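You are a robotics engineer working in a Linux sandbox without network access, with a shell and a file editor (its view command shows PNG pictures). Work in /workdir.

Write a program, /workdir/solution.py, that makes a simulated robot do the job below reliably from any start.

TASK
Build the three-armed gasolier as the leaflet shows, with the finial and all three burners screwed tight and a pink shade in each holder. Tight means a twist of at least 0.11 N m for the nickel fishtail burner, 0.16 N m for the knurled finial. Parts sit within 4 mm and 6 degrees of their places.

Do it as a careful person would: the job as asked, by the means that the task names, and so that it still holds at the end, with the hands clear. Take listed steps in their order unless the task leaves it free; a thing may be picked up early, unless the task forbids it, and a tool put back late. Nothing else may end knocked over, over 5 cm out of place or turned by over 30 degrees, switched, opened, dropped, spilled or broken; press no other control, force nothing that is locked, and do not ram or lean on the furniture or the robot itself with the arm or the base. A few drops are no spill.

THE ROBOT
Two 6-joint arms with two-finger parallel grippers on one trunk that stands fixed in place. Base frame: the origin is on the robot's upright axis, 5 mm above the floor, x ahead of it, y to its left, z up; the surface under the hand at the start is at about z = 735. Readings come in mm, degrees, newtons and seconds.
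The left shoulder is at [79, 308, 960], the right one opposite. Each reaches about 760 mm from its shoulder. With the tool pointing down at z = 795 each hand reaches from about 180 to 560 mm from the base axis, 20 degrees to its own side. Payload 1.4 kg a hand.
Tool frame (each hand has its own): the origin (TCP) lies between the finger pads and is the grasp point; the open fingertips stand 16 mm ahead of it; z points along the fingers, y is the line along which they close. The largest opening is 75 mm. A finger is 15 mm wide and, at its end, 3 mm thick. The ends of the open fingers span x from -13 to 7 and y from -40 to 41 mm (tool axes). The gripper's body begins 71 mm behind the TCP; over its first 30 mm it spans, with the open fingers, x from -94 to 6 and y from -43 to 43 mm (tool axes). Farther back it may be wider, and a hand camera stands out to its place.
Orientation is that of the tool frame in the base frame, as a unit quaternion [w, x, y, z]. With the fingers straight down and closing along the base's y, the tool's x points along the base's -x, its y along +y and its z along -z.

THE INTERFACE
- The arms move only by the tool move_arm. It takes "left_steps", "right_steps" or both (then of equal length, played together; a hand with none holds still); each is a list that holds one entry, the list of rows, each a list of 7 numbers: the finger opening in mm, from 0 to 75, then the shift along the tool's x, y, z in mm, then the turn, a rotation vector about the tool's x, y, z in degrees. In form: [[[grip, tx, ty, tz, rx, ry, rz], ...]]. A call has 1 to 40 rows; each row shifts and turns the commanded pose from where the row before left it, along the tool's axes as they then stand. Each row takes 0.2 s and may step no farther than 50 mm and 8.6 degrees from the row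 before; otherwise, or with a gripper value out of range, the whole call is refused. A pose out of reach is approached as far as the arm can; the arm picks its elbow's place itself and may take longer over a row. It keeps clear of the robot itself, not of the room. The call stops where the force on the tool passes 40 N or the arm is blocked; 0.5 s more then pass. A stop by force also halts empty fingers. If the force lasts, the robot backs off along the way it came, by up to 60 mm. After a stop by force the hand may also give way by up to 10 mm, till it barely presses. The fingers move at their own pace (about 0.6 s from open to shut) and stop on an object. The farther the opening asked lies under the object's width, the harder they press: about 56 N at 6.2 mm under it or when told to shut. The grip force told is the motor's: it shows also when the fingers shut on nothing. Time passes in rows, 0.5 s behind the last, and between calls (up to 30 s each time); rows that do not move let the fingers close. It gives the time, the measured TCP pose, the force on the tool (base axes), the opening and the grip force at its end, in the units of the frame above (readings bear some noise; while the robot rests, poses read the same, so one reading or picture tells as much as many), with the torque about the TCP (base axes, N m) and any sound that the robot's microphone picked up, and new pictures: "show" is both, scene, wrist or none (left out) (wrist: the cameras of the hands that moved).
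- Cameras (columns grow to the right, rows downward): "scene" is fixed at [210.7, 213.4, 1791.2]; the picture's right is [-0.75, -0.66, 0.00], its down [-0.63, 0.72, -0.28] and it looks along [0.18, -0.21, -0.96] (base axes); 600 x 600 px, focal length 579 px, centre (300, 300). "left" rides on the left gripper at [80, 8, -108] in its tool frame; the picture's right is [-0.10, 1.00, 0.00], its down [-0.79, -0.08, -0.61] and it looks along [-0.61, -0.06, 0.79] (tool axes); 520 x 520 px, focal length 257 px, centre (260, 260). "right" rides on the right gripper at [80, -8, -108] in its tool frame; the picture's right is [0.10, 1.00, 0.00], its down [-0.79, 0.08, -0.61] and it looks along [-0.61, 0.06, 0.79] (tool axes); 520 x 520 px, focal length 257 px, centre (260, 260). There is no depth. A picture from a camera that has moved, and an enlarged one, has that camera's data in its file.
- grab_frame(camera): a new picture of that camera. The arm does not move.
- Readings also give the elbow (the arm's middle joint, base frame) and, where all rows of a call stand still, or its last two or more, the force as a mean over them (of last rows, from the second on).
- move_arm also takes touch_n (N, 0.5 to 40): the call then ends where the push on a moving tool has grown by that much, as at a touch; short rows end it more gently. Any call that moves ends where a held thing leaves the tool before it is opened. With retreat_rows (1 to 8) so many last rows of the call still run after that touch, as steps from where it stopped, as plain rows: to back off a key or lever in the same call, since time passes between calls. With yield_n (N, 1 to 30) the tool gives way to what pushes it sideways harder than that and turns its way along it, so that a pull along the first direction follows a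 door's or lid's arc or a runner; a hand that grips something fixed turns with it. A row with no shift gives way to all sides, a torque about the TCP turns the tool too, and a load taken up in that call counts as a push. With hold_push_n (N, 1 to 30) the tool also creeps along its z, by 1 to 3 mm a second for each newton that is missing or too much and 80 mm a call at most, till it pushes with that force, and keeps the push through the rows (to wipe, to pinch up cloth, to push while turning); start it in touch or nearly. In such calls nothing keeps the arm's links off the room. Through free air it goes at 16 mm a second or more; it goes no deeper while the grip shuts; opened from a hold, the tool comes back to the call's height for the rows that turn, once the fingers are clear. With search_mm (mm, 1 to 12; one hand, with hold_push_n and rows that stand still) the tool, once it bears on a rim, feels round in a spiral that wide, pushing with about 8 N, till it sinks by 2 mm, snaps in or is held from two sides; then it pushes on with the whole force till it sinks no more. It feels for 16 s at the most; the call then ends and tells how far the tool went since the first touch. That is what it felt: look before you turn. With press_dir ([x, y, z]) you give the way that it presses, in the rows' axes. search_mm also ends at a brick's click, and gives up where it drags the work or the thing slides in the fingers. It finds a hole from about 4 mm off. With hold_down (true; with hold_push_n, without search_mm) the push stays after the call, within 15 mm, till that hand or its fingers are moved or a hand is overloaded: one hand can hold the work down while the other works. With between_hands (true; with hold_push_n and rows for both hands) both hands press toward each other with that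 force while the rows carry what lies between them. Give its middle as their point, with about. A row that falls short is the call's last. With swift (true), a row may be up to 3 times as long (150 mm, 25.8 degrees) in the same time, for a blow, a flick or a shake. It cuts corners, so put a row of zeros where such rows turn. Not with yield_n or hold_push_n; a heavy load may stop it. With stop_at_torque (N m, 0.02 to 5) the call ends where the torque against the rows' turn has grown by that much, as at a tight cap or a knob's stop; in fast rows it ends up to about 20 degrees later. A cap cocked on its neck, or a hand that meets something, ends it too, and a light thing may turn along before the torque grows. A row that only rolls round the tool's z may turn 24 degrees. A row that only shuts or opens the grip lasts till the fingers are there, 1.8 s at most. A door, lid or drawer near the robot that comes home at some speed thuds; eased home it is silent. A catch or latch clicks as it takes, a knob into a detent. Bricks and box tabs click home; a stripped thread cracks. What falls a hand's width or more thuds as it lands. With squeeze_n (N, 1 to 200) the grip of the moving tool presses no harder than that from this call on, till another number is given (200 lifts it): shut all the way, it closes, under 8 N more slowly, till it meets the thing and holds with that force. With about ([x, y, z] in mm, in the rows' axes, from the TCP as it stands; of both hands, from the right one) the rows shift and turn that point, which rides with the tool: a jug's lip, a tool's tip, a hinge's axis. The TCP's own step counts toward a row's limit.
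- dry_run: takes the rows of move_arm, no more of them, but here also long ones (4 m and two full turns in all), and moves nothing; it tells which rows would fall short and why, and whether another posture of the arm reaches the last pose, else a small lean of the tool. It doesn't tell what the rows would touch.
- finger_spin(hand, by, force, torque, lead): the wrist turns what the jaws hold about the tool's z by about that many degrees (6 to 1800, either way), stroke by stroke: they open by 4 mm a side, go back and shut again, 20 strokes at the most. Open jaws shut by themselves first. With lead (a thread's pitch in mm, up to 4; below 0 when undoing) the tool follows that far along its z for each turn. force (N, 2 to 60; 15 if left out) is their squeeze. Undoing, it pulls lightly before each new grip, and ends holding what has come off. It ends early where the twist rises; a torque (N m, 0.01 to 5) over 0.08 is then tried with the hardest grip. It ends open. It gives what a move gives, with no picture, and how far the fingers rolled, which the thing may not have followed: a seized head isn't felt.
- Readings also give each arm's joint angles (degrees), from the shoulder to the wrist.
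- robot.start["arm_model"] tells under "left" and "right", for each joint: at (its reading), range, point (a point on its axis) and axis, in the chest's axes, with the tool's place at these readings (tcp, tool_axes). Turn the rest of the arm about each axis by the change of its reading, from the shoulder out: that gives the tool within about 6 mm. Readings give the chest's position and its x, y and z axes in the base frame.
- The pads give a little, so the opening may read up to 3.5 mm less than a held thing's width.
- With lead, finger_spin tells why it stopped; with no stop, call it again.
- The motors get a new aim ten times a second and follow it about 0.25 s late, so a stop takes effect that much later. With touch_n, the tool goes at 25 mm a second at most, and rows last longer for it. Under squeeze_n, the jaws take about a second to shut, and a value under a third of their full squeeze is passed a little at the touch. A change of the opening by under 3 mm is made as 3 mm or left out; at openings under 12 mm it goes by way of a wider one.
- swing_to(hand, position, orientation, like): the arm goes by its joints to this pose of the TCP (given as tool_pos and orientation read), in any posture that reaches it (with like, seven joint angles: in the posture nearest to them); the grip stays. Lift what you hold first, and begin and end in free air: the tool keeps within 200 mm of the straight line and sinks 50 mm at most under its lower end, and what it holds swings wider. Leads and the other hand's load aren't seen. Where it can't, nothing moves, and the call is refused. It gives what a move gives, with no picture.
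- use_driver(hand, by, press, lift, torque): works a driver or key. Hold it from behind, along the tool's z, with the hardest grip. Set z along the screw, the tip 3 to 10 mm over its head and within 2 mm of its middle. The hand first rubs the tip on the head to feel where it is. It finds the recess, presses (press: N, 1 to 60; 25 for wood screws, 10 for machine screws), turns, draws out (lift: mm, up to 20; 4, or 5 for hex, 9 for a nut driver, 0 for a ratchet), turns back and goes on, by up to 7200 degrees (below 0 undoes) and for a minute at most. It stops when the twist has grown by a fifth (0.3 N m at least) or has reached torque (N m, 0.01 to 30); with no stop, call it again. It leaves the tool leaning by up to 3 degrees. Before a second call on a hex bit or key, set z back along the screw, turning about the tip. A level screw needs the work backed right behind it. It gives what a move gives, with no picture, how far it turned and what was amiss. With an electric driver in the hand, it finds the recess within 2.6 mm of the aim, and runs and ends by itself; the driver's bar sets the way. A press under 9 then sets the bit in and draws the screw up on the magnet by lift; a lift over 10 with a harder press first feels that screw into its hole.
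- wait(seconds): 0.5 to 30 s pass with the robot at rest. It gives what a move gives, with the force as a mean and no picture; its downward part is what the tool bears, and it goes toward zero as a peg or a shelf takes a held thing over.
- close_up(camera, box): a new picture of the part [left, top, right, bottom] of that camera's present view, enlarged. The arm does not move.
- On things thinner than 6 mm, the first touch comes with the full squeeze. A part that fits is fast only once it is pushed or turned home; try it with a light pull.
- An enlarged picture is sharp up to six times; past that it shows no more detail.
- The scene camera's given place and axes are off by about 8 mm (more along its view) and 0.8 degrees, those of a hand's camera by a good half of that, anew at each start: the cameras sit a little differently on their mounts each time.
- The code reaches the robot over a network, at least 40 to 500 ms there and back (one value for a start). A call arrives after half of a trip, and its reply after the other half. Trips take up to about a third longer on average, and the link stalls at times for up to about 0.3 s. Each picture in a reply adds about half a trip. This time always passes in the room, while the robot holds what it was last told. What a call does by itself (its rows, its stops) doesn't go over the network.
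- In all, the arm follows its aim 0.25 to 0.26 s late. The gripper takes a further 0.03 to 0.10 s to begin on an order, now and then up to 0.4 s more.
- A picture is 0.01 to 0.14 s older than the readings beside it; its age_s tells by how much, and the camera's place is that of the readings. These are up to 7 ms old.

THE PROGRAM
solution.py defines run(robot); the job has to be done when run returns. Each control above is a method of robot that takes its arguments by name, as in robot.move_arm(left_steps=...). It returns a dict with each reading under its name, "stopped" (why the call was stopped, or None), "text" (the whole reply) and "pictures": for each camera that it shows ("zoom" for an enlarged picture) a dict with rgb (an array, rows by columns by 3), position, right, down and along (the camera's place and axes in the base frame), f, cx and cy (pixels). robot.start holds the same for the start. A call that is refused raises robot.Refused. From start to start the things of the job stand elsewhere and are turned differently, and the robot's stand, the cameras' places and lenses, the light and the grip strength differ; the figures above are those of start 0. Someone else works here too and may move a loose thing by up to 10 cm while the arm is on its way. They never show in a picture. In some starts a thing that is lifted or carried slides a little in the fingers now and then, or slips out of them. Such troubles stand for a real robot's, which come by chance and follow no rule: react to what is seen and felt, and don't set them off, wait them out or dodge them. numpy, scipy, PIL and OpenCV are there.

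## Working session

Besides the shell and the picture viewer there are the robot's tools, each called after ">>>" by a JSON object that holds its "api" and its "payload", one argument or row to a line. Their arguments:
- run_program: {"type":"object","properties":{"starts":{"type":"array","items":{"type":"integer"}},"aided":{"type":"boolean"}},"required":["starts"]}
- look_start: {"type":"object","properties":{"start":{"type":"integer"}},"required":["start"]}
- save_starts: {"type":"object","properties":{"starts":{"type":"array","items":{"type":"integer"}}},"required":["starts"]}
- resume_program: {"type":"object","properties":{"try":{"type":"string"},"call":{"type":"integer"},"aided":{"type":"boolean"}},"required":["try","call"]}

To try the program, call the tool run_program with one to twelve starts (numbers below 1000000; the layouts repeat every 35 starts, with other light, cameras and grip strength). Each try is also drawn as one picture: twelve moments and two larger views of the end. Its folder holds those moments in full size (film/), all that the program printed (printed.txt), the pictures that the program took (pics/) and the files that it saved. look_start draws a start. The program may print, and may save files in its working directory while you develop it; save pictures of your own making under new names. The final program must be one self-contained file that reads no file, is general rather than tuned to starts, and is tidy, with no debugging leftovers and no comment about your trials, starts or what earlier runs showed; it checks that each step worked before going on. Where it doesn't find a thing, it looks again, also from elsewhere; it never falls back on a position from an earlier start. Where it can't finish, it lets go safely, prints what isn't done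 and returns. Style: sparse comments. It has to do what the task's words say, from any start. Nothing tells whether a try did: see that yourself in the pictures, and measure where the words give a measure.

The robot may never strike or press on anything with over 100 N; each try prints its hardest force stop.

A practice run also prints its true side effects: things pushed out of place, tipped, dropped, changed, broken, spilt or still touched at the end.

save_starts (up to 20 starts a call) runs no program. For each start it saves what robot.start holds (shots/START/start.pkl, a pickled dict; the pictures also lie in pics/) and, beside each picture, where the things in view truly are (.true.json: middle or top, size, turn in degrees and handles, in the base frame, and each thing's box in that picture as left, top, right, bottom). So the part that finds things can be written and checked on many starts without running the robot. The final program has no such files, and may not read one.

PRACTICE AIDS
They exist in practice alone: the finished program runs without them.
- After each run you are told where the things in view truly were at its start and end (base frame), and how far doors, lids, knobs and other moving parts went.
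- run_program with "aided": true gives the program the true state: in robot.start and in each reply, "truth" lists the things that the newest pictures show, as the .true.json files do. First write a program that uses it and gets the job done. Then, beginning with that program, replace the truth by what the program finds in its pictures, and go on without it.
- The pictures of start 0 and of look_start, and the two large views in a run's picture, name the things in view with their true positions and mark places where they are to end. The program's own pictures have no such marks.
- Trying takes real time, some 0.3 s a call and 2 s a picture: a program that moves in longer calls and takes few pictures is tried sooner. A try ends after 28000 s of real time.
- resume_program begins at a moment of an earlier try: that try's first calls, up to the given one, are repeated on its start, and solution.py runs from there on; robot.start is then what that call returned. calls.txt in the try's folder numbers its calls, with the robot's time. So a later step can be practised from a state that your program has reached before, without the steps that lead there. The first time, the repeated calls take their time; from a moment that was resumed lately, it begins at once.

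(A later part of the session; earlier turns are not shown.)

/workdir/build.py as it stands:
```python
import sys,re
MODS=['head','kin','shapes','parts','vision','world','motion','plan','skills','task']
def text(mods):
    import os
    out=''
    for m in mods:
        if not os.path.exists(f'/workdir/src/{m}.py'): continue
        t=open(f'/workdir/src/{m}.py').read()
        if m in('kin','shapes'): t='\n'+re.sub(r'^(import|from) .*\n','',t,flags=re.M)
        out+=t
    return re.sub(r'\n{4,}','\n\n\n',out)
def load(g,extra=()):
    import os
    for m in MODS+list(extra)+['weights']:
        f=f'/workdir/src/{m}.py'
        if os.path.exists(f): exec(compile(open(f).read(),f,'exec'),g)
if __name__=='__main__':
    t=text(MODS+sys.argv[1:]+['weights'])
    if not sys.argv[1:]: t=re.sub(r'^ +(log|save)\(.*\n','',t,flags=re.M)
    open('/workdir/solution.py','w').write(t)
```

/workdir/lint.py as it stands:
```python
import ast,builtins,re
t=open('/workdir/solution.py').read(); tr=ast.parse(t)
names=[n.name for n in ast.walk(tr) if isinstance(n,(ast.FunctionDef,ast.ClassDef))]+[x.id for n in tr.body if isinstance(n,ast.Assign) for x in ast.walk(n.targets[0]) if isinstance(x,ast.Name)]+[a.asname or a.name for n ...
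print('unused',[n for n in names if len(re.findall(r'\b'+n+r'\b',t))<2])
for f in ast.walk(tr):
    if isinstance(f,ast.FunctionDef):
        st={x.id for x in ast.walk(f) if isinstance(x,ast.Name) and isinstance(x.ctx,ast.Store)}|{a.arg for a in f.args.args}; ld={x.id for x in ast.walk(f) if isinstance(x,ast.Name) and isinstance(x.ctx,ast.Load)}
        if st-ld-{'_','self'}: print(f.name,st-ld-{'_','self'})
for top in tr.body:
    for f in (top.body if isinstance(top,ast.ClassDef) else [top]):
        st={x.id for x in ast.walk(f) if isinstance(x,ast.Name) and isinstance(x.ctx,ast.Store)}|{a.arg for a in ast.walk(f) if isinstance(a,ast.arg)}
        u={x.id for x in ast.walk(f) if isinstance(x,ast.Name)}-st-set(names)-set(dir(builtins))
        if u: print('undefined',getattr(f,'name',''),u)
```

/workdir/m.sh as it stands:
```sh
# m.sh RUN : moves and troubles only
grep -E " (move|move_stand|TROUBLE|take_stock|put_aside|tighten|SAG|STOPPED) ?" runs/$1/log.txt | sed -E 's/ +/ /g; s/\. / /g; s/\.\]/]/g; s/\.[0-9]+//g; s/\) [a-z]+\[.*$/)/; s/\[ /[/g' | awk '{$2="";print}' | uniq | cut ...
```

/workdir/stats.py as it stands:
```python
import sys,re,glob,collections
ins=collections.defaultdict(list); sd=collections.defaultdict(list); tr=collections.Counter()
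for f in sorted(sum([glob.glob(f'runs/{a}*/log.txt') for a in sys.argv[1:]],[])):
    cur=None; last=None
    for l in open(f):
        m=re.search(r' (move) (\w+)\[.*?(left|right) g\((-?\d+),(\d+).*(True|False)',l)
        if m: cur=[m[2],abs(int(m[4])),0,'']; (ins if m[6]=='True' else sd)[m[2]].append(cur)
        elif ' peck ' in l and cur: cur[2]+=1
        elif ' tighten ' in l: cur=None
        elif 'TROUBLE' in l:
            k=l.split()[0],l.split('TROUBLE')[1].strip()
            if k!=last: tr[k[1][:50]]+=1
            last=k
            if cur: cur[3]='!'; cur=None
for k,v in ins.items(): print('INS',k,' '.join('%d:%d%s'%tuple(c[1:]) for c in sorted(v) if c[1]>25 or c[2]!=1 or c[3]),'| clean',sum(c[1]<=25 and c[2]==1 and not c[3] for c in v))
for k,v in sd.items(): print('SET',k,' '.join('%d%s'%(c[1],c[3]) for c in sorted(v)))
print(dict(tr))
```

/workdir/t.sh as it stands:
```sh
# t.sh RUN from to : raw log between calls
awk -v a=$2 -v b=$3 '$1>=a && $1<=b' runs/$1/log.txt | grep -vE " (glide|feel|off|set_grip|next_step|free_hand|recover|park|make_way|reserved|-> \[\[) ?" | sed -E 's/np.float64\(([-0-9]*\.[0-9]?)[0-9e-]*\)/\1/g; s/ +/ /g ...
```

>>> {"api": "run_program", "payload": {
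  "starts": [315,316,319,321,327,328,331,334],
  "aided": true
}}

```text
start 315: the program ran to its end; ended at 2412 s after 1077 calls; force stops 0; side effects: none; picture: runs/033_start315/film.png
truly, at the start (base frame, mm): gasolier stand middle [506.0, 28.0, 801.0], turned -92.0 degrees; scroll arm middle [402.0, 94.0, 760.0], turned 80.0 degrees; pierced glass holder middle [277.0, -170.0, 751.0], turned -116.0 degrees; pink tulip shade middle [356.0, -33.0, 769.0], turned -58.0 degrees; scroll arm middle [417.0, 322.0, 769.0], turned -94.0 degrees; pierced glass holder middle [433.0, -151.0, 751.0], turned 115.0 degrees; pink tulip shade middle [620.0, -269.0, 763.0], turned 89.0 degrees; scroll arm middle [487.0, 318.0, 769.0], turned -94.0 degrees; pierced glass holder middle [300.0, -444.0, 742.0], turned -166.0 degrees; pink tulip shade middle [522.0, -142.0, 778.0], turned 114.0 degrees; bronze hub cover middle [540.0, 227.0, 751.0], turned -167.0 degrees; nickel fishtail burner middle [292.0, 117.0, 744.0], turned 145.0 degrees; nickel fishtail burner middle [388.0, -251.0, 762.0], turned -94.0 degrees; nickel fishtail burner middle [473.0, -54.0, 744.0], turned 167.0 degrees; knurled finial middle [589.0, 120.0, 746.0], turned -179.0 degrees; gasolier glass parts board middle [403.0, -252.0, 739.0], turned -94.0 degrees
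truly, at the end (base frame, mm): gasolier stand middle [361.0, -34.0, 801.0], turned -89.0 degrees; scroll arm middle [415.0, -34.0, 829.0], turned -1.0 degrees; pierced glass holder middle [298.0, 57.0, 850.0], turned 99.0 degrees; pink tulip shade middle [298.0, 58.0, 880.0], turned -133.0 degrees; scroll arm middle [318.0, 22.0, 829.0], turned 120.0 degrees; pierced glass holder middle [457.0, -35.0, 851.0], turned 156.0 degrees; pink tulip shade middle [295.0, -123.0, 881.0], turned 93.0 degrees; scroll arm middle [317.0, -89.0, 830.0], turned -123.0 degrees; pierced glass holder middle [294.0, -123.0, 852.0], turned -9.0 degrees; pink tulip shade middle [457.0, -35.0, 880.0], turned 104.0 degrees; bronze hub cover middle [351.0, -34.0, 849.0], turned 153.0 degrees; knurled finial middle [351.0, -34.0, 873.0], turned 9.0 degrees; gasolier arm parts board middle [442.0, 316.0, 748.0], turned -94.0 degrees; gasolier glass parts board middle [403.0, -252.0, 739.0], turned -94.0 degrees; lantern plinth middle [631.0, 519.0, 803.0], turned -94.0 degrees
Trying again: the burner is not where it was.
Trying again: the finial has moved.
The finial is tight at 0.27 N m.
The burner is tight at 0.19 N m.
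The burner is tight at 0.19 N m.
The burner is tight at 0.22 N m.
The gasolier is built.

start 316: the program ran to its end; ended at 2613 s after 1136 calls; force stops 0; side effects: none; picture: runs/033_start316/film.png
truly, at the start (base frame, mm): gasolier stand middle [477.0, 169.0, 805.0], turned -84.0 degrees; scroll arm middle [367.0, 262.0, 764.0], turned 96.0 degrees; pierced glass holder middle [470.0, -112.0, 755.0], turned 117.0 degrees; pink tulip shade middle [577.0, -304.0, 767.0], turned -164.0 degrees; scroll arm middle [627.0, 500.0, 764.0], turned -31.0 degrees; pierced glass holder middle [278.0, -228.0, 754.0], turned -108.0 degrees; pink tulip shade middle [270.0, 138.0, 772.0], turned -148.0 degrees; scroll arm middle [234.0, 365.0, 769.0], turned -73.0 degrees; pierced glass holder middle [641.0, -121.0, 746.0], turned -123.0 degrees; pink tulip shade middle [467.0, -284.0, 772.0], turned 156.0 degrees; bronze hub cover middle [485.0, 391.0, 755.0], turned -110.0 degrees; nickel fishtail burner middle [338.0, 105.0, 748.0], turned 152.0 degrees; nickel fishtail burner middle [404.0, -113.0, 766.0], turned -86.0 degrees; nickel fishtail burner middle [574.0, -15.0, 748.0], turned 17.0 degrees; knurled finial middle [400.0, 573.0, 760.0], turned 103.0 degrees; gasolier arm parts board middle [378.0, 456.0, 752.0], turned -86.0 degrees
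truly, at the end (base frame, mm): gasolier stand middle [392.0, 113.0, 805.0], turned -73.0 degrees; scroll arm middle [337.0, 156.0, 834.0], turned 133.0 degrees; pierced glass holder middle [484.0, 138.0, 854.0], turned 126.0 degrees; pink tulip shade middle [484.0, 138.0, 884.0], turned 175.0 degrees; scroll arm middle [445.0, 128.0, 833.0], turned 15.0 degrees; pierced glass holder middle [310.0, 185.0, 856.0], turned -56.0 degrees; pink tulip shade middle [310.0, 185.0, 885.0], turned -119.0 degrees; scroll arm middle [366.0, 47.0, 833.0], turned -105.0 degrees; pierced glass holder middle [356.0, 8.0, 855.0], turned -110.0 degrees; pink tulip shade middle [356.0, 7.0, 884.0], turned -180.0 degrees; bronze hub cover middle [382.0, 110.0, 853.0], turned 87.0 degrees; knurled finial middle [382.0, 110.0, 877.0], turned 152.0 degrees; gasolier arm parts board middle [378.0, 456.0, 752.0], turned -86.0 degrees; gasolier glass parts board middle [419.0, -112.0, 743.0], turned -86.0 degrees; table lamp foot middle [822.0, -317.0, 789.0], turned -52.0 degrees; lantern plinth middle [536.0, 684.0, 807.0], turned -86.0 degrees
Trying again: stopped in row 8 (left hand): the held thing left the tool; the commanded pose is now the measured one.
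Trying again: no room to grip the finial.
The finial is tight at 0.24 N m.
Trying again: stopped in row 13 (right hand): the held thing left the tool; the commanded pose is now the measured one.
The burner is tight at 0.23 N m.
The burner is tight at 0.20 N m.
The burner is tight at 0.28 N m.
The gasolier is built.

start 319: the program ran to its end; ended at 2197 s after 966 calls; force stops 0; side effects: none; picture: runs/033_start319/film.png
truly, at the start (base frame, mm): gasolier stand middle [439.0, 176.0, 809.0], turned -89.0 degrees; scroll arm middle [231.0, 556.0, 773.0], turned -98.0 degrees; pierced glass holder middle [233.0, -39.0, 758.0], turned 33.0 degrees; pink tulip shade middle [308.0, 167.0, 776.0], turned 23.0 degrees; scroll arm middle [217.0, 200.0, 767.0], turned -91.0 degrees; pierced glass holder middle [511.0, -316.0, 750.0], turned 29.0 degrees; pink tulip shade middle [463.0, 23.0, 785.0], turned 71.0 degrees; scroll arm middle [409.0, 282.0, 767.0], turned 168.0 degrees; pierced glass holder middle [319.0, 41.0, 755.0], turned -144.0 degrees; pink tulip shade middle [479.0, -95.0, 785.0], turned -118.0 degrees; bronze hub cover middle [433.0, 380.0, 758.0], turned -70.0 degrees; nickel fishtail burner middle [556.0, -202.0, 751.0], turned -144.0 degrees; nickel fishtail burner middle [369.0, -111.0, 770.0], turned -88.0 degrees; nickel fishtail burner middle [506.0, -243.0, 761.0], turned 175.0 degrees; knurled finial middle [372.0, 567.0, 763.0], turned -160.0 degrees; gasolier arm parts board middle [368.0, 459.0, 756.0], turned -88.0 degrees
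truly, at the end (base frame, mm): gasolier stand middle [364.0, 143.0, 809.0], turned -90.0 degrees; scroll arm middle [321.0, 88.0, 837.0], turned -122.0 degrees; pierced glass holder middle [306.0, 236.0, 859.0], turned 119.0 degrees; pink tulip shade middle [306.0, 236.0, 889.0], turned 21.0 degrees; scroll arm middle [324.0, 200.0, 837.0], turned 117.0 degrees; pierced glass holder middle [299.0, 53.0, 858.0], turned -76.0 degrees; pink tulip shade middle [460.0, 140.0, 888.0], turned 41.0 degrees; scroll arm middle [419.0, 142.0, 837.0], turned -2.0 degrees; pierced glass holder middle [460.0, 140.0, 858.0], turned -176.0 degrees; pink tulip shade middle [298.0, 53.0, 888.0], turned -174.0 degrees; bronze hub cover middle [354.0, 143.0, 857.0], turned 74.0 degrees; nickel fishtail burner middle [306.0, 236.0, 873.0], turned -137.0 degrees; nickel fishtail burner middle [460.0, 140.0, 872.0], turned -73.0 degrees; nickel fishtail burner middle [299.0, 53.0, 872.0], turned -149.0 degrees; knurled finial middle [354.0, 143.0, 881.0], turned 11.0 degrees; gasolier arm parts board middle [368.0, 459.0, 756.0], turned -88.0 degrees
The finial is tight at 0.24 N m.
The burner is tight at 0.21 N m.
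The burner is tight at 0.19 N m.
The burner is tight at 0.20 N m.
The gasolier is built.

start 321: the program ran to its end; ended at 1939 s after 963 calls; force stops 0; side effects: none; picture: runs/033_start321/film.png
truly, at the start (base frame, mm): gasolier stand middle [429.0, 161.0, 814.0], turned -106.0 degrees; scroll arm middle [235.0, 423.0, 779.0], turned -13.0 degrees; pierced glass holder middle [594.0, -299.0, 755.0], turned -112.0 degrees; pink tulip shade middle [266.0, 157.0, 781.0], turned 82.0 degrees; scroll arm middle [542.0, 444.0, 773.0], turned -81.0 degrees; pierced glass holder middle [347.0, -74.0, 764.0], turned 178.0 degrees; pink tulip shade middle [609.0, -174.0, 781.0], turned 80.0 degrees; scroll arm middle [389.0, 570.0, 779.0], turned -87.0 degrees; pierced glass holder middle [245.0, -66.0, 764.0], turned -178.0 degrees; pink tulip shade middle [361.0, 80.0, 776.0], turned -178.0 degrees; bronze hub cover middle [418.0, 329.0, 764.0], turned 33.0 degrees; nickel fishtail burner middle [350.0, -261.0, 766.0], turned 144.0 degrees; nickel fishtail burner middle [361.0, -128.0, 775.0], turned -89.0 degrees; nickel fishtail burner middle [424.0, -107.0, 766.0], turned 45.0 degrees; knurled finial middle [327.0, 464.0, 769.0], turned -30.0 degrees; gasolier arm parts board middle [361.0, 442.0, 761.0], turned -89.0 degrees
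truly, at the end (base frame, mm): gasolier stand middle [376.0, 152.0, 814.0], turned -112.0 degrees; scroll arm middle [427.0, 131.0, 842.0], turned -22.0 degrees; pierced glass holder middle [282.0, 94.0, 864.0], turned -46.0 degrees; pink tulip shade middle [353.0, 262.0, 892.0], turned 75.0 degrees; scroll arm middle [358.0, 220.0, 842.0], turned 98.0 degrees; pierced glass holder middle [465.0, 116.0, 863.0], turned -177.0 degrees; pink tulip shade middle [281.0, 94.0, 894.0], turned 132.0 degrees; scroll arm middle [315.0, 118.0, 843.0], turned -145.0 degrees; pierced glass holder middle [352.0, 260.0, 863.0], turned 158.0 degrees; pink tulip shade middle [465.0, 115.0, 892.0], turned -61.0 degrees; bronze hub cover middle [367.0, 156.0, 862.0], turned 148.0 degrees; nickel fishtail burner middle [282.0, 94.0, 878.0], turned -94.0 degrees; nickel fishtail burner middle [353.0, 261.0, 877.0], turned 103.0 degrees; nickel fishtail burner middle [466.0, 116.0, 877.0], turned -141.0 degrees; knurled finial middle [367.0, 156.0, 886.0], turned 155.0 degrees; gasolier arm parts board middle [361.0, 442.0, 761.0], turned -89.0 degrees
Trying again: the stand has moved.
The finial is tight at 0.23 N m.
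The burner is tight at 0.22 N m.
The burner is tight at 0.23 N m.
The burner is tight at 0.19 N m.
The gasolier is built.

start 327: the program ran to its end; ended at 2044 s after 1043 calls; force stops 0; side effects: none; picture: runs/033_start327/film.png
truly, at the start (base frame, mm): gasolier stand middle [455.0, 130.0, 809.0], turned -91.0 degrees; scroll arm middle [659.0, 410.0, 768.0], turned -173.0 degrees; pierced glass holder middle [510.0, -63.0, 759.0], turned -9.0 degrees; pink tulip shade middle [316.0, 30.0, 776.0], turned 0.0 degrees; scroll arm middle [275.0, 218.0, 768.0], turned 3.0 degrees; pierced glass holder middle [292.0, 111.0, 750.0], turned -88.0 degrees; pink tulip shade middle [611.0, -174.0, 776.0], turned -148.0 degrees; scroll arm middle [570.0, 234.0, 768.0], turned -93.0 degrees; pierced glass holder middle [652.0, -264.0, 750.0], turned 178.0 degrees; pink tulip shade middle [464.0, -372.0, 771.0], turned 0.0 degrees; bronze hub cover middle [326.0, 277.0, 758.0], turned -170.0 degrees; nickel fishtail burner middle [489.0, 39.0, 752.0], turned -103.0 degrees; nickel fishtail burner middle [368.0, -163.0, 770.0], turned -95.0 degrees; nickel fishtail burner middle [283.0, -53.0, 761.0], turned 59.0 degrees; knurled finial middle [427.0, 379.0, 764.0], turned -147.0 degrees; gasolier glass parts board middle [383.0, -164.0, 747.0], turned -95.0 degrees
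truly, at the end (base frame, mm): gasolier stand middle [442.0, 200.0, 809.0], turned -44.0 degrees; scroll arm middle [451.0, 130.0, 838.0], turned -77.0 degrees; pierced glass holder middle [333.0, 218.0, 858.0], turned 86.0 degrees; pink tulip shade middle [509.0, 270.0, 888.0], turned 73.0 degrees; scroll arm middle [372.0, 208.0, 837.0], turned 166.0 degrees; pierced glass holder middle [508.0, 269.0, 858.0], turned 7.0 degrees; pink tulip shade middle [332.0, 218.0, 888.0], turned -100.0 degrees; scroll arm middle [480.0, 240.0, 837.0], turned 46.0 degrees; pierced glass holder middle [460.0, 91.0, 860.0], turned -112.0 degrees; pink tulip shade middle [461.0, 91.0, 889.0], turned -146.0 degrees; bronze hub cover middle [435.0, 193.0, 857.0], turned -93.0 degrees; knurled finial middle [435.0, 193.0, 881.0], turned 33.0 degrees; gasolier arm parts board middle [398.0, 416.0, 756.0], turned -91.0 degrees; gasolier glass parts board middle [383.0, -164.0, 747.0], turned -95.0 degrees
The finial is tight at 0.26 N m.
The burner is tight at 0.18 N m.
The burner is tight at 0.20 N m.
Trying again: out of reach.
The burner is tight at 0.20 N m.
The gasolier is built.

start 328: the program ran to its end; ended at 2453 s after 1097 calls; force stops 0; side effects: none; picture: runs/033_start328/film.png
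truly, at the start (base frame, mm): gasolier stand middle [559.0, 96.0, 810.0], turned -92.0 degrees; scroll arm middle [355.0, 466.0, 774.0], turned -80.0 degrees; pierced glass holder middle [454.0, -122.0, 760.0], turned -80.0 degrees; pink tulip shade middle [387.0, 67.0, 777.0], turned -120.0 degrees; scroll arm middle [487.0, 496.0, 774.0], turned -115.0 degrees; pierced glass holder middle [461.0, -394.0, 751.0], turned 130.0 degrees; pink tulip shade middle [539.0, -166.0, 787.0], turned -143.0 degrees; scroll arm middle [465.0, 231.0, 774.0], turned 118.0 degrees; pierced glass holder middle [434.0, -294.0, 760.0], turned -13.0 degrees; pink tulip shade middle [700.0, -204.0, 772.0], turned -93.0 degrees; bronze hub cover middle [611.0, 363.0, 760.0], turned 85.0 degrees; nickel fishtail burner middle [297.0, -157.0, 753.0], turned -164.0 degrees; nickel fishtail burner middle [468.0, -202.0, 771.0], turned -92.0 degrees; nickel fishtail burner middle [466.0, -39.0, 753.0], turned 81.0 degrees; knurled finial middle [585.0, -9.0, 755.0], turned 6.0 degrees; gasolier glass parts board middle [483.0, -202.0, 748.0], turned -92.0 degrees
truly, at the end (base frame, mm): gasolier stand middle [410.0, 166.0, 810.0], turned -97.0 degrees; scroll arm middle [361.0, 116.0, 838.0], turned -129.0 degrees; pierced glass holder middle [362.0, 265.0, 860.0], turned 7.0 degrees; pink tulip shade middle [361.0, 265.0, 890.0], turned 89.0 degrees; scroll arm middle [464.0, 159.0, 839.0], turned -7.0 degrees; pierced glass holder middle [505.0, 154.0, 861.0], turned 152.0 degrees; pink tulip shade middle [336.0, 84.0, 889.0], turned -116.0 degrees; scroll arm middle [376.0, 227.0, 838.0], turned 111.0 degrees; pierced glass holder middle [335.0, 85.0, 860.0], turned -142.0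 degrees; pink tulip shade middle [505.0, 154.0, 890.0], turned -129.0 degrees; bronze hub cover middle [400.0, 167.0, 858.0], turned -83.0 degrees; nickel fishtail burner middle [361.0, 265.0, 874.0], turned -162.0 degrees; knurled finial middle [400.0, 167.0, 882.0], turned 126.0 degrees; gasolier glass parts board middle [483.0, -202.0, 748.0], turned -92.0 degrees; gasolier arm parts board middle [496.0, 378.0, 757.0], turned -93.0 degrees
The finial is tight at 0.23 N m.
Trying again: the burner has moved.
The burner is tight at 0.23 N m.
The burner is tight at 0.21 N m.
Trying again: the burner has moved.
Trying again: no room to leave the burner.
The burner is tight at 0.21 N m.
The gasolier is built.

start 331: the program ran to its end; ended at 2413 s after 1135 calls; force stops 0; side effects: none; picture: runs/033_start331/film.png
truly, at the start (base frame, mm): gasolier stand middle [440.0, 148.0, 809.0], turned -94.0 degrees; scroll arm middle [305.0, 447.0, 777.0], turned -94.0 degrees; pierced glass holder middle [213.0, -204.0, 759.0], turned 123.0 degrees; pink tulip shade middle [414.0, -71.0, 786.0], turned -92.0 degrees; scroll arm middle [375.0, 443.0, 777.0], turned -94.0 degrees; pierced glass holder middle [312.0, 154.0, 750.0], turned 83.0 degrees; pink tulip shade middle [547.0, -135.0, 776.0], turned 176.0 degrees; scroll arm middle [489.0, 278.0, 773.0], turned 108.0 degrees; pierced glass holder middle [291.0, -242.0, 759.0], turned -76.0 degrees; pink tulip shade middle [390.0, -223.0, 786.0], turned -3.0 degrees; bronze hub cover middle [545.0, 475.0, 759.0], turned 17.0 degrees; nickel fishtail burner middle [284.0, -307.0, 752.0], turned -49.0 degrees; nickel fishtail burner middle [347.0, -131.0, 770.0], turned -94.0 degrees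; nickel fishtail burner middle [355.0, 41.0, 752.0], turned -141.0 degrees; knurled finial middle [562.0, 356.0, 754.0], turned 47.0 degrees; gasolier glass parts board middle [362.0, -132.0, 747.0], turned -94.0 degrees
truly, at the end (base frame, mm): gasolier stand middle [368.0, 215.0, 809.0], turned -92.0 degrees; scroll arm middle [328.0, 273.0, 837.0], turned 118.0 degrees; pierced glass holder middle [309.0, 309.0, 859.0], turned -157.0 degrees; pink tulip shade middle [463.0, 213.0, 889.0], turned -70.0 degrees; scroll arm middle [423.0, 214.0, 838.0], turned -1.0 degrees; pierced glass holder middle [463.0, 213.0, 860.0], turned -175.0 degrees; pink tulip shade middle [309.0, 309.0, 888.0], turned -78.0 degrees; scroll arm middle [323.0, 162.0, 837.0], turned -124.0 degrees; pierced glass holder middle [301.0, 128.0, 859.0], turned 138.0 degrees; pink tulip shade middle [300.0, 128.0, 888.0], turned 41.0 degrees; bronze hub cover middle [358.0, 216.0, 857.0], turned 9.0 degrees; nickel fishtail burner middle [309.0, 309.0, 873.0], turned -104.0 degrees; knurled finial middle [358.0, 216.0, 881.0], turned 42.0 degrees; gasolier glass parts board middle [362.0, -132.0, 747.0], turned -94.0 degrees; gasolier arm parts board middle [399.0, 437.0, 756.0], turned -94.0 degrees
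Trying again: stopped in row 6 (left hand): the held thing left the tool; the commanded pose is now the measured one.
Trying again: stopped in row 8 (right hand): the held thing left the tool; the commanded pose is now the measured one.
Trying again: stopped in row 6 (left hand): the held thing left the tool; the commanded pose is now the measured one.
The finial is tight at 0.24 N m.
Trying again: the burner has moved.
The burner is tight at 0.19 N m.
The burner is tight at 0.21 N m.
The burner is tight at 0.18 N m.
The gasolier is built.

start 334: the program ran to its end; ended at 2340 s after 1107 calls; force stops 0; side effects: none; picture: runs/033_start334/film.png
truly, at the start (base frame, mm): gasolier stand middle [464.0, 184.0, 806.0], turned -88.0 degrees; scroll arm middle [270.0, 402.0, 770.0], turned -48.0 degrees; pierced glass holder middle [559.0, 72.0, 747.0], turned 110.0 degrees; pink tulip shade middle [342.0, 79.0, 773.0], turned -166.0 degrees; scroll arm middle [472.0, 277.0, 764.0], turned 179.0 degrees; pierced glass holder middle [511.0, -27.0, 756.0], turned -82.0 degrees; pink tulip shade middle [304.0, -144.0, 782.0], turned 75.0 degrees; scroll arm middle [300.0, 179.0, 764.0], turned -162.0 degrees; pierced glass holder middle [499.0, -331.0, 747.0], turned 149.0 degrees; pink tulip shade middle [632.0, -164.0, 767.0], turned 94.0 degrees; bronze hub cover middle [517.0, 502.0, 755.0], turned 27.0 degrees; nickel fishtail burner middle [251.0, -213.0, 748.0], turned -158.0 degrees; nickel fishtail burner middle [397.0, -103.0, 767.0], turned -88.0 degrees; nickel fishtail burner middle [248.0, -23.0, 751.0], turned 166.0 degrees; knurled finial middle [416.0, 564.0, 760.0], turned 37.0 degrees; gasolier glass parts board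 middle [412.0, -102.0, 744.0], turned -88.0 degrees
truly, at the end (base frame, mm): gasolier stand middle [433.0, 262.0, 806.0], turned -41.0 degrees; scroll arm middle [469.0, 303.0, 834.0], turned 48.0 degrees; pierced glass holder middle [324.0, 277.0, 856.0], turned 172.0 degrees; pink tulip shade middle [324.0, 277.0, 886.0], turned 11.0 degrees; scroll arm middle [447.0, 193.0, 834.0], turned -73.0 degrees; pierced glass holder middle [459.0, 154.0, 855.0], turned -74.0 degrees; pink tulip shade middle [459.0, 153.0, 885.0], turned 78.0 degrees; scroll arm middle [363.0, 268.0, 835.0], turned 167.0 degrees; pierced glass holder middle [497.0, 333.0, 855.0], turned 82.0 degrees; pink tulip shade middle [498.0, 334.0, 885.0], turned 11.0 degrees; bronze hub cover middle [427.0, 254.0, 854.0], turned 158.0 degrees; knurled finial middle [427.0, 255.0, 878.0], turned 31.0 degrees; gasolier arm parts board middle [396.0, 468.0, 753.0], turned -88.0 degrees; gasolier glass parts board middle [412.0, -102.0, 744.0], turned -88.0 degrees
The finial is tight at 0.26 N m.
Trying again: the holder has moved.
The burner is tight at 0.21 N m.
The burner is tight at 0.19 N m.
The burner is tight at 0.18 N m.
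The gasolier is built.
```

```bash
cd /workdir; for r in runs/033_*; do echo $r $(grep -h "SEATED burner" $r/log.txt | awk 'NR%2==0' | grep -o "<.*>" | tr '\n' ' '); done; python stats.py 033 | tail -30; for r in 033_start327 033_start334; do grep -h " twist " runs/$r/log.txt | sed -E 's/ +/ /g' | awk '{printf "%s(%s) ", $4, $(NF-1)} END {print ""}'; done
```

```text
runs/033_start315 <456 -35 865 y-107 t1> <301 59 866 y-129 t0> <295 -123 866 y-107 t0>
runs/033_start316 <310 186 870 y33 t0> <352 9 870 y27 t0> <484 137 869 y-52 t1>
runs/033_start319 <460 138 873 y-75 t0> <307 237 873 y-138 t0> <298 54 873 y-150 t1>
runs/033_start321 <463 112 878 y-145 t0> <358 261 878 y100 t0> <281 95 879 y-95 t0>
runs/033_start327 <510 267 873 y143 t1> <334 223 874 y-98 t0> <460 91 874 y-35 t0>
runs/033_start328 <366 266 875 y-165 t0> <333 86 875 y-82 t0> <504 154 875 y-32 t0>
runs/033_start331 <464 213 874 y141 t0> <314 311 874 y-108 t0> <299 129 873 y89 t1>
runs/033_start334 <324 277 870 y98 t0> <456 154 870 y-112 t0> <497 333 870 y179 t1>
INS arm 10:0! 40:1 40:1 40:1 50:1 | clean 20
INS cover  | clean 8
INS finial 40:1 50:0! 50:1 50:1 60:1 60:1 70:1 70:1 70:1 | clean 0
INS holder 30:0! 30:1 30:1 30:1 30:1 30:2 40:1 50:1 50:1 | clean 16
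INS burner 0:0! 30:1 40:0! 40:0! 40:0! 40:1 40:1 60:1 60:1 60:1 60:1 60:1 60:1 70:0! 70:1 70:1 70:1 70:1 70:1 70:1 70:2 | clean 8
INS shade 30:1 40:1 40:1 40:1 40:1 40:1 50:1 50:1 | clean 16
SET shade 0 0 0 0 0 40! 90 90 110 120 135
SET arm 0 10 10 10 10! 10! 20 30
SET holder 0 0 0! 10 30
SET burner 0 0 40 50! 60! 70 70 70 80 90 90 100 110 110 110
SET finial 110 110! 120 120 120 120
SET cover 10
{'the burner is not where it was': 1, 'the finial has moved': 1, 'stopped in row 19 (right hand): the held thing lef': 1, 'stopped in row 8 (left hand): the held thing left ': 1, 'no room to grip the finial': 1, 'stopped in row 14 (left hand): the held thing left': 1, 'stopped in row 13 (right hand): the held thing lef': 1, 'stopped in row 36 (left hand): the held thing left': 1, 'the stand has moved': 1, 'stopped in row 17 (left hand): the held thing left': 1, 'stopped in row 18 (left hand): the held thing left': 2, 'out of reach': 1, 'the burner has moved': 3, 'no room to leave the burner': 1, 'stopped in row 6 (left hand): the held thing left ': 2, 'stopped in row 8 (right hand): the held thing left': 1, 'stopped in row 22 (left hand): the held thing left': 1, 'the holder has moved': 1}
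0.22(y53) 0.21(y44) 0.2(y39) 0.26(y37) 0.31(y31) 0.02(y-97) -0.04(y-115) 0.03(y-133) 0.03(y-151) -0.02(y-169) 0.03(y173) 0.09(y156) 0.27(y147) 0.18(y143) 0.3(y-97) 0.29(y-98) 0.01(y60) -0.1(y42) -0.01(y25) 0.05(y6) -0.04(y-4) 0.13(y-21) 0.24(y-29) 0.24(y-35) 
0.08(y58) 0.14(y50) 0.24(y41) 0.28(y32) 0.26(y30) 0.22(y104) 0.22(y99) 0.18(y98) 0.03(y163) -0.02(y145) 0.05(y127) 0.03(y116) -0.0(y98) 0.02(y80) 0.05(y62) 0.07(y51) 0.03(y40) -0.01(y22) 0.0(y5) 0.02(y-14) 0.01(y-32) 0.02(y-49) 0.09(y-67) 0.04(y-78) -0.01(y-95) 0.16(y-107) 0.14(y-108) 0.26(y-113) 0.08(y-122) 0.07(y-133) -0.0(y-145) 0.1(y-162) 0.14(y-172) 0.15(y179) 0.26(y179) 
```

```bash
cd /workdir && sh m.sh 033_start327 | grep -B2 -A2 TROUBLE;  sh m.sh 033_start328 | grep -B1 -A2 "no room"; sh m.sh 033_start316 | grep -B1 -A2 "no room"; sh m.sh 033_start331 | grep -B1 -A1 "STOPPED"
```

```text
299  tighten finial[425 196 866]
378  STOPPED stopped in row 18 (left hand): the held thing left the tool; the commanded pose is now 
379  TROUBLE stopped in row 18 (left hand): the held thing left the tool; the commanded pose is now 
398  move holder[281 114 752] (left g(10,51,0) [496 272 853]/1 True 4)
429  move holder[500 -61 760] (left g(30,51,0) [321 220 853]/1 True 4)
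--
698  tighten burner[321 219 855]
756  STOPPED stopped in row 18 (left hand): the held thing left the tool; the commanded pose is now 
757  TROUBLE stopped in row 18 (left hand): the held thing left the tool; the commanded pose is now 
771  move burner[358 -163 770] (left g(0,20,0) [454 94 855]/1 True 5)
776  TROUBLE out of reach
776  move burner[357 -160 771] (right g(30,20,0) [454 94 856 ]/1 True 6)
813  tighten burner[454 94 855]
766  move burner[473 -38 753] (left g(-40,20,0) [510 155 856]/1 True 10)
784  TROUBLE no room to leave the burner
788  put_aside left burner[462 -33 793]
802  move burner[356 -8 753] (right g(-90,20,0) [372 -181 761]/88 False 11)
327  move finial[403 592 752] (left g(110,24,0) [298 -31 757]/90 False 12)
332  TROUBLE no room to grip the finial
332  move finial[401 581 757] (left g(120,24,0) [298 -31 757]/90 False 14)
361  move finial[315 -40 758] (right g(70,24,0) [389 114 857]/0 True 6)
66  move arm[491 279 770] (left g(-10,14,0) [379 213 807]/0 True 5)
85  STOPPED stopped in row 6 (left hand): the held thing left the tool; the commanded pose is now th
86  TROUBLE stopped in row 6 (left hand): the held thing left the tool; the commanded pose is now th
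--
198  move arm[280 -111 758] (right g(10,9,4) [466 9 739]/3 False 23)
212  STOPPED stopped in row 8 (right hand): the held thing left the tool; the commanded pose is now 
213  TROUBLE stopped in row 8 (right hand): the held thing left the tool; the commanded pose is now 
--
228  move arm[276 -154 758] (left g(10,9,4) [506 134 739]/3 False 23)
248  STOPPED stopped in row 6 (left hand): the held thing left the tool; the commanded pose is now t
249  TROUBLE stopped in row 6 (left hand): the held thing left the tool; the commanded pose is now t
```

```bash
cd /workdir && sh m.sh 033_start331 | sed -n 1,28p; sh t.sh 033_start331 198 250 140| grep -vE "face|reach_for|take right|take left" | head -70; grep -h -B30 "STOPPED" runs/02[5-9]*/log.txt runs/03[03]*/log.txt >/dev/null; for r in runs/02[5789]_* runs/03[03]_*; do sh m.sh ${r#runs/} | grep -E "move|STOPPED|tighten" | grep -B1 STOPPED | grep move | sed "s|^|${r#runs/} |"; done
```

```text
2  take_stock
19  move holder[313 154 747] (left g(0,51,0) [252 43 739]/0 False 8) None
43  move_stand [361 213 739]/0
66  move arm[491 279 770] (left g(-10,14,0) [379 213 807]/0 True 5)
85  STOPPED stopped in row 6 (left hand): the held thing left the tool; the commanded pose is now th
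86  TROUBLE stopped in row 6 (left hand): the held thing left the tool; the commanded pose is now th
90  move arm[376 444 774] (left g(0,14,0) [379 214 807]/0 True 7)
128  move arm[521 244 747] (left g(30,9,4) [251 -157 752]/80 False 25)
161  move arm[306 448 774] (left g(20,14,0) [350 233 806]/0 True 5)
198  move arm[280 -111 758] (right g(10,9,4) [466 9 739]/3 False 23)
212  STOPPED stopped in row 8 (right hand): the held thing left the tool; the commanded pose is now 
213  TROUBLE stopped in row 8 (right hand): the held thing left the tool; the commanded pose is now 
217  take_stock
228  move arm[276 -154 758] (left g(10,9,4) [506 134 739]/3 False 23)
248  STOPPED stopped in row 6 (left hand): the held thing left the tool; the commanded pose is now t
249  TROUBLE stopped in row 6 (left hand): the held thing left the tool; the commanded pose is now t
253  take_stock
265  move arm[259 -125 758] (right g(-10,9,4) [230 -52 753]/80 False 26)
276  SAG right [6 -3 -6 8 -3 10]
295  move arm[282 -63 759] (left g(10,9,3) [348 198 807]/0 True 16)
324  SAG left [0 -2 -1 -9 0 -0]
335  SAG left [-0 -2 -3 -8 -1 -0]
346  move cover[546 477 755] (left g(-10,58,1) [359 214 846]/0 True 6)
384  move finial[563 357 751] (left g(120,24,0) [346 410 760]/90 False 13)
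414  move finial[356 396 761] (left g(60,24,0) [358 215 861]/0 True 7)
446  tighten finial[359 215 861]
547  move holder[253 43 747] (left g(10,51,0) [464 210 848]/1 True 4)
579  move holder[214 -204 757] (left g(-20,51,0) [311 308 849]/1 True 4)
198  scene x6.4 0.5s sta arm arm bur sha sha+new
198  SEATED arm [0.6 1.1 2.3] True <329 273 837 y117 t2>
198  -> True
198  -> (right g(10,9,4.0) [466.3 9.5 739.6]/3 False 23.12)
198  move arm[ 280 -111 758] (right g(10,9,4.0) [466.3 9.5 739.6]/3 False 23.12) arm[349 198 807]
198  pick arm[ 280 -111 758] right g(10,9,4.0) (2.09 [ 289.3 -135.8 769.7]/25 16.70 [0 0 1])
198  travel left [ 303.1 493.7 1008.3]/48 75
199  travel right [ 289.3 -135.8 809.7]/25 16.70
200  check_on right arm[ 280 -111 758]
201  right x1.2 0.4s hol hol bur sha arm
202  right x2.6 0.3s hol bur arm
202  -> True
204  right x2.5 0.2s hol arm
206  right x2.4 0.3s bur arm
208  right x2.3 0.3s bur arm
209  rise right way=[0 0 1]
211  right x2.3 0.1s arm(2)
211  set_down right arm[ 281 -112 794] [466.3 9.5 739.6]/3
211  carry right arm[ 281 -112 794] [466.3 9.5 739.6]/3
211  travel right [455.1 32.1 815.8]/58
212  STOPPED stopped in row 8 (right hand): the held thing left the tool; the commanded pose is now the measured one
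212  HELD BACK [ 20.2 22.4 14.5 -89.2 48.4 -0.8] []
212  aim_afresh right
213  TROUBLE stopped in row 8 (right hand): the held thing left the tool; the commanded pose is now the measured one
214  lose arm[334 -93 895]
215  rise right
217  right x1.0 1.1s hol hol bur sha arm+new gone:arm
217  take_stock
218  scene x2.5 0.9s sta arm arm cov(18) fin sha(33) gone:shade
219  scene x3.2 0.4s sta arm cov fin
220  scene x3.1 0.7s sta arm arm bur bur sha sha sha(2)
221  scene x3.8 0.6s sta arm arm fin sha
222  scene x4.7 0.7s bur bur sha sha sha(3)
223  left x1.7 0.5s sta arm arm bur bur sha fin sha sha(6)
224  left x1.8 0.5s arm cov(4) fin
225  right x1.4 0.9s hol hol bur bur(2) sha fin arm
226  right x1.9 0.4s hol bur sha fin arm
227  right x1.4 0.9s sta hol hol bur bur sha fin arm
228  right x2.3 0.3s sta bur fin
228  -> (left g(10,9,4.0) [506.3 134.5 739.9]/3 False 23.50)
228  move arm[ 276 -154 758] (left g(10,9,4.0) [506.3 134.5 739.9]/3 False 23.50) arm[348 199 808]
228  pick arm[ 276 -154 758] left g(10,9,4.0) (2.23 [ 272.6 -175.3 769.9]/24 16.70 [0 0 1])
228  travel right [ 348.5 -270.2 1079.4]/47 75
229  travel left [ 272.6 -175.3 809.9]/24 16.70
230  check_on left arm[ 276 -154 758]
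231  left x1.0 0.5s hol hol bur(2) bur sha sha arm
232  left x2.3 0.6s hol hol bur sha arm
232  -> True
234  left x2.2 0.2s hol hol bur sha arm
236  left x2.2 0.2s hol hol bur sha arm
238  left x2.2 0.2s hol hol bur sha arm
240  left x2.0 0.2s hol hol bur sha arm
242  left x2.0 0.2s hol hol bur sha arm
244  left x2.0 0.3s hol hol bur sha arm
245  rise left way=[0 0 1]
247  left x2.0 0.3s hol bur sha arm(2)
247  set_down left arm[ 272 -153 789] [506.3 134.5 739.9]/3
247  carry left arm[ 272 -153 789] [506.3 134.5 739.9]/3
247  travel left [492 109.6 816.6]/64
248  STOPPED stopped in row 6 (left hand): the held thing left the tool; the commanded pose is now the measured one
248  HELD BACK [ -37.9 -10.6 85.8 -117.7 21.7 113.2] []
248  aim_afresh left
249  TROUBLE stopped in row 6 (left hand): the held thing left the tool; the commanded pose is now the measured one
250  lose arm[269 -98 926]
025_start144 66  move holder[331 37 746] (left g(-10,51,0) [319 -44 742]/0 False 8)
025_start144 523  move burner[383 -112 762] (left g(0,20,0) [311 230 846]/1 True 5)
027_start185 214  move arm[520 262 770] (left g(20,14,0) [421 6 803]/0 True 4)
027_start185 487  move cover[597 11 742] (right g(40,58,1) [418 -14 842]/0 True 13)
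027_start209 192  move arm[511 467 766] (left g(40,22,5) [428 -3 802]/0 True 10)
028_start221 114  move_stand [373 104 738]/0
028_start221 586  move burner[311 -71 757] (left g(-70,20,0) [357 347 756]/88 False 12)
028_start224 166  move arm[732 388 756] (left g(50,22,5) [400 98 799 ]/0 True 10)
028_start224 557  move holder[309 -91 749] (left g(-10,51,0) [480 115 841]/1 True 4)
028_start227 93  move arm[196 403 783] (left g(-10,22,5) [402 195 808]/0 True 9)
029_start263 181  move cover[665 450 740] (left g(40,58,1) [381 185 840]/0 True 8)
029_start267 49  move arm[362 172 760] (left g(0,14,0) [406 48 802]/0 True 4)
029_start267 455  move holder[467 -397 743] (right g(0,51,0) [413 -64 845]/1 True 4)
029_start268 546  move holder[216 260 749] (left g(-30,51,1) [314 303 851]/1 True 10)
030_start291 102  move_stand [357 103 735]/0
033_start316 85  move burner[343 110 745] (left g(-50,20,0) [311 -30 744]/0 False 13) None
033_start316 490  move holder[476 -108 753] (right g(30,51,0) [310 185 845]/1 True 4)
033_start331 66  move arm[491 279 770] (left g(-10,14,0) [379 213 807]/0 True 5)
033_start331 198  move arm[280 -111 758] (right g(10,9,4) [466 9 739]/3 False 23)
033_start331 228  move arm[276 -154 758] (left g(10,9,4) [506 134 739]/3 False 23)
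```

```bash
cd /workdir && sh v.sh 033_start331 3 400 208 211 244 247 $(ls runs/033_start331/v | grep jpg | sed 's/.jpg//' | awk '$1>=308 && $1<=318' | head -2 | sed 's/^0*//'); for r in runs/02[5789]_* runs/03[03]_*; do sh m.sh ${r#runs/} | grep -E "move arm.*,9," | sed "s|^|${r#runs/} |"; done; grep -n "width" runs/033_start331/calls.txt | head -3; sed -n 25,38p src/parts.py
```

```text
025_start141 166  move arm[239 368 770] (left g(10,9,3) [379 124 807]/0 True 9)
025_start141 180  move arm[239 368 771] (left g(30,9,3) [379 124 807]/0 True 9)
025_start141 184  move arm[633 505 765] (left g(40,9,3) [503 320 740]/3 False 16)
025_start141 198  move arm[632 505 765] (left g(30,9,3) [502 319 740 ]/3 False 17)
027_start178 172  move arm[515 569 767] (left g(10,9,3) [402 225 811]/0 True 10)
027_start190 113  move arm[202 300 760] (left g(-10,9,3) [388 6 802 ]/0 True 9)
027_start202 122  move arm[217 410 769] (left g(10,9,3) [404 244 811]/0 True 8)
027_start209 251  move arm[421 271 770] (left g(10,9,3) [428 -3 802]/0 True 9)
028_start212 140  move arm[636 521 772] (left g(10,9,3) [451 335 756]/3 False 16)
028_start215 117  move arm[442 441 770] (left g(-10,9,3) [380 252 803]/0 True 8)
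028_start218 200  move arm[648 516 769] (left g(-10,9,3) [389 226 812 ]/0 True 9)
028_start227 224  move arm[254 309 759] (left g(-10,9,4) [208 335 754]/80 False 38)
029_start265 167  move arm[423 527 764] (left g(10,9,3) [327 119 800]/0 True 8)
029_start267 117  move arm[219 166 761] (right g(10,9,3) [372 40 803]/0 True 9)
029_start274 71  move arm[279 311 767] (left g(-10,9,3) [417 145 804 ]/0 True 8)
029_start274 105  move arm[683 430 761] (left g(30,9,3) [421 179 804]/0 True 9)
029_start275 160  move arm[465 178 763] (left g(10,9,4) [430 -106 759 ]/3 False 25)
029_start275 198  move arm[510 -13 758] (right g(10,9,4) [389 140 817]/0 True 17)
029_start275 285  move arm[694 359 774] (left g(30,9,3) [358 124 817]/0 True 10)
030_start283 165  move arm[513 564 772] (left g(10,9,3) [369 206 815]/0 True 9)
030_start291 182  move arm[241 327 766] (left g(10,9,3) [346 117 803]/0 True 8)
033_start316 246  move arm[630 508 761] (left g(40,9,3) [407 121 804]/0 True 9)
033_start319 135  move arm[214 199 767] (left g(10,9,3) [340 158 809]/0 True 9)
033_start321 96  move arm[236 425 779] (left g(-10,9,3) [387 149 816]/0 True 7)
033_start331 128  move arm[521 244 747] (left g(30,9,4) [251 -157 752]/80 False 25)
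033_start331 198  move arm[280 -111 758] (right g(10,9,4) [466 9 739]/3 False 23)
033_start331 228  move arm[276 -154 758] (left g(10,9,4) [506 134 739]/3 False 23)
033_start331 265  move arm[259 -125 758] (right g(-10,9,4) [230 -52 753]/80 False 26)
033_start331 295  move arm[282 -63 759] (left g(10,9,3) [348 198 807]/0 True 16)
    return [Hull(slab((145, 135, 0), (145, 135, BOARD_TOP - 0.4)), 8),
            Hull(slab((140.2, 130.2, 1), (140.2, 130.2, BOARD_TOP)), 8)]


RACK_SOCKETS = Shape([Hull(slab((12.1, 12.1, 8), (12.1, 12.1, 27.2), T=pose(None, (x, 50, 0))), 2.5)
                      for x in (-95, -25, 45)])
SHAPES = {
    'stand': Shape(stand_solids()),
    'nipple': Shape([Hull(slab((18, 5, 4), (18, 5, 15), T=pose(None, (64, 0, 0))), np.inf)]),
    'arm': Shape([
        Lathe([0, 29.5, 5.2, 30, 9, 35.9, 10.75, 38, 11.05, STUD_FLOOR, 3.85, 42.5, 3.9, 52.6, 2.95, STUD_TOP,
               0, STUD_TOP], STUD_OUT),
        Hull(slab((7.27, 7.27, 24), (7.27, 7.27, BLOCK_TOP))),
        Hull(slab((4.2, 4.2, 0), (4.97, 4.97, 0.7), (4.97, 4.97, 25))),
```

View /workdir/tmp/m.png

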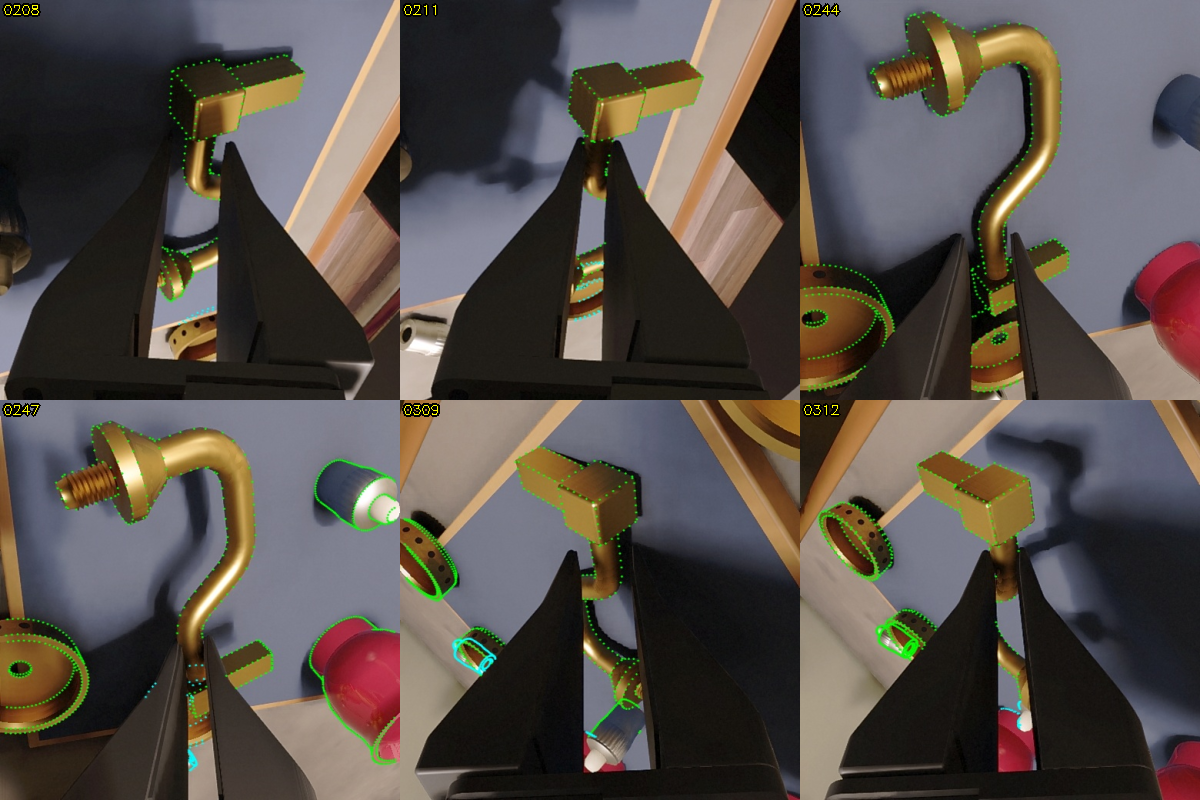

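```bash
cd /workdir && diff -rq src tmp/src033 | grep -v pycache; python build.py && python lint.py; wc solution.py; grep -nE "truth|log\(|save\(|open\(|pickle|_D\[|/workdir" solution.py | cut -c1-120 | grep -vE "^[0-9]+:[^ ]{60}" | head; awk 'length>120' solution.py | wc -l; sed -n 1,30p solution.py; n=$(grep -n "^def run" solution.py | cut -d: -f1); sed -n "${n},$((n+22))p" solution.py | cut -c1-120; tail -3 solution.py | cut -c1-120; cat src/vision.py | sed -n 1,60p
```

```text
unused ['__call__']
undefined call {'refusal'}
undefined build {'trouble'}
undefined run {'trouble'}
  3397  17473 234411 solution.py
459:    x = (cv2.log(np.pad(rgb, ((0, -size % 32), (0, -size % 32), (0, 0))).astype('f4') + 20) - 4.5) * 1.7
507:        size = int(self.size * 1.5 ** np.clip(np.round(np.log(f / self.f) / np.log(1.5)), -5, 1))
526:        return cv2.log(cv2.GaussianBlur(self.rgb.astype('f4'), (0, 0), 0.9) + 30)
0
"""Builds the three-armed gasolier: arms, hub cover, finial, holders, burners, shades."""
import base64
import lzma
import struct
from collections import namedtuple
from contextlib import suppress
from copy import copy
from functools import cached_property, lru_cache
from itertools import islice

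import cv2
import numpy as np
from numpy.lib.stride_tricks import sliding_window_view
from scipy.linalg import block_diag
from scipy.optimize import differential_evolution
from scipy.spatial import ConvexHull, cKDTree
from scipy.spatial.distance import cdist
from scipy.spatial.transform import Rotation
from scipy.special import softmax


HANDS = ('left', 'right')
SIDE = {'left': 1.0, 'right': -1.0}
UP = np.array([0.0, 0.0, 1.0])
Q_LOW = np.array([-148.0, -88.0, 2.0, -88.0, 2.0, -118.0])
Q_HIGH = np.array([148.0, 118.0, 175.0, 88.0, 178.0, 118.0])
UPPER_ARM, FOREARM, WRIST_LINK, FOREARM_BEND = 264.0, 252.25, 74.0, 13.76
WRIST_IN_TOOL = np.array([-44.0, 0.0, -166.3])


RI5W)b@iVqwacSYNj3?ESuP<M%BVeat1|54zbKz^xRyeGmq6O&yX;hkpbj(V>C+#|%bXifUriZbR<XL^)l!oua|B2iqPVlYFfRoOHWIfS9TGx@8)M;8YsOhO
K!2sB4iT)w$p9+({15;DM#v(qE*3ov00Hdw1eneVqLyGavBYQl0ssI200dcD
"""


# ---- Pictures. A small convolutional net tells which pixels show which part; edges then give its pose.

CLASSES = ('none', 'stand', 'arm', 'holder', 'cover', 'burner', 'finial', 'shade', 'board', 'leaflet')
NET_SCALE = 1.3  # pixels to the mm at which the net sees best


@lru_cache(None)
def net_layers():
    raw, layers = lzma.decompress(base64.b85decode(''.join(NET_WEIGHTS.split()))), []
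    while raw:
        rows, columns, step = struct.unpack_from('<HHf', raw)
        bias = np.frombuffer(raw, '<f2', columns, 8).astype('f4')
        weights = np.frombuffer(raw, 'i1', rows * columns, 8 + 2 * columns).reshape(rows, columns)
        layers.append((weights.astype('f4') * step, bias))
        raw = raw[8 + (rows + 2) * columns:]
    return layers


def run_net(rgb):
    """For every 4 x 4 pixels: the share of each class, then how far up and how far out on its part it lies."""
    layers = iter(net_layers())

    def convolve(x):
        weights, bias = next(layers)
        x = sliding_window_view(np.pad(x, ((1, 1), (1, 1), (0, 0))), (3, 3, x.shape[2]))
        return np.maximum(x.reshape(-1, len(weights)) @ weights + bias, 0).reshape(*x.shape[:2], -1)

    def quarters(x):
        return [x[i::2, j::2] for i in (0, 1) for j in (0, 1)]

    def normed(x):
        return x / np.sqrt((x * x).mean(-1, keepdims=True) + 0.1)

    size, levels = len(rgb), []
    x = (cv2.log(np.pad(rgb, ((0, -size % 32), (0, -size % 32), (0, 0))).astype('f4') + 20) - 4.5) * 1.7
    x = convolve(np.dstack(quarters(x)))
    for depth in (2, 2, 2, 1):
        x = normed(np.max(quarters(x), 0))
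        for _ in range(depth):
            x = convolve(x)
        levels.append(x)
    for level in levels[2::-1]:
        x = convolve(normed(level + cv2.resize(x, None, fx=2, fy=2)))
    weights, bias = next(layers)
    x = x[:size // 4, :size // 4] @ weights + bias
    return np.dstack([softmax(x[..., :-2], -1), x[..., -2:]])


def part_coordinates(kind, x):
    shape = SHAPES[kind]
    width = SHAPES['nipple' if kind == 'stand' else kind].high[0]
    out = (x[..., 0] - shape.low[0]) / (width - shape.low[0]) if kind == 'arm' else np.hypot(*x.T[:2]).T / width
    return 2 * np.stack([x[..., 2] / shape.high[2], out], -1) - 1


def turning(a, b):
    """The least rotation that takes direction a to direction b."""
    axis = np.cross(a, b) + [1e-9, 0, 0]bash: 443
2539: arithmetic syntax error in expression (error token is "2539")
```

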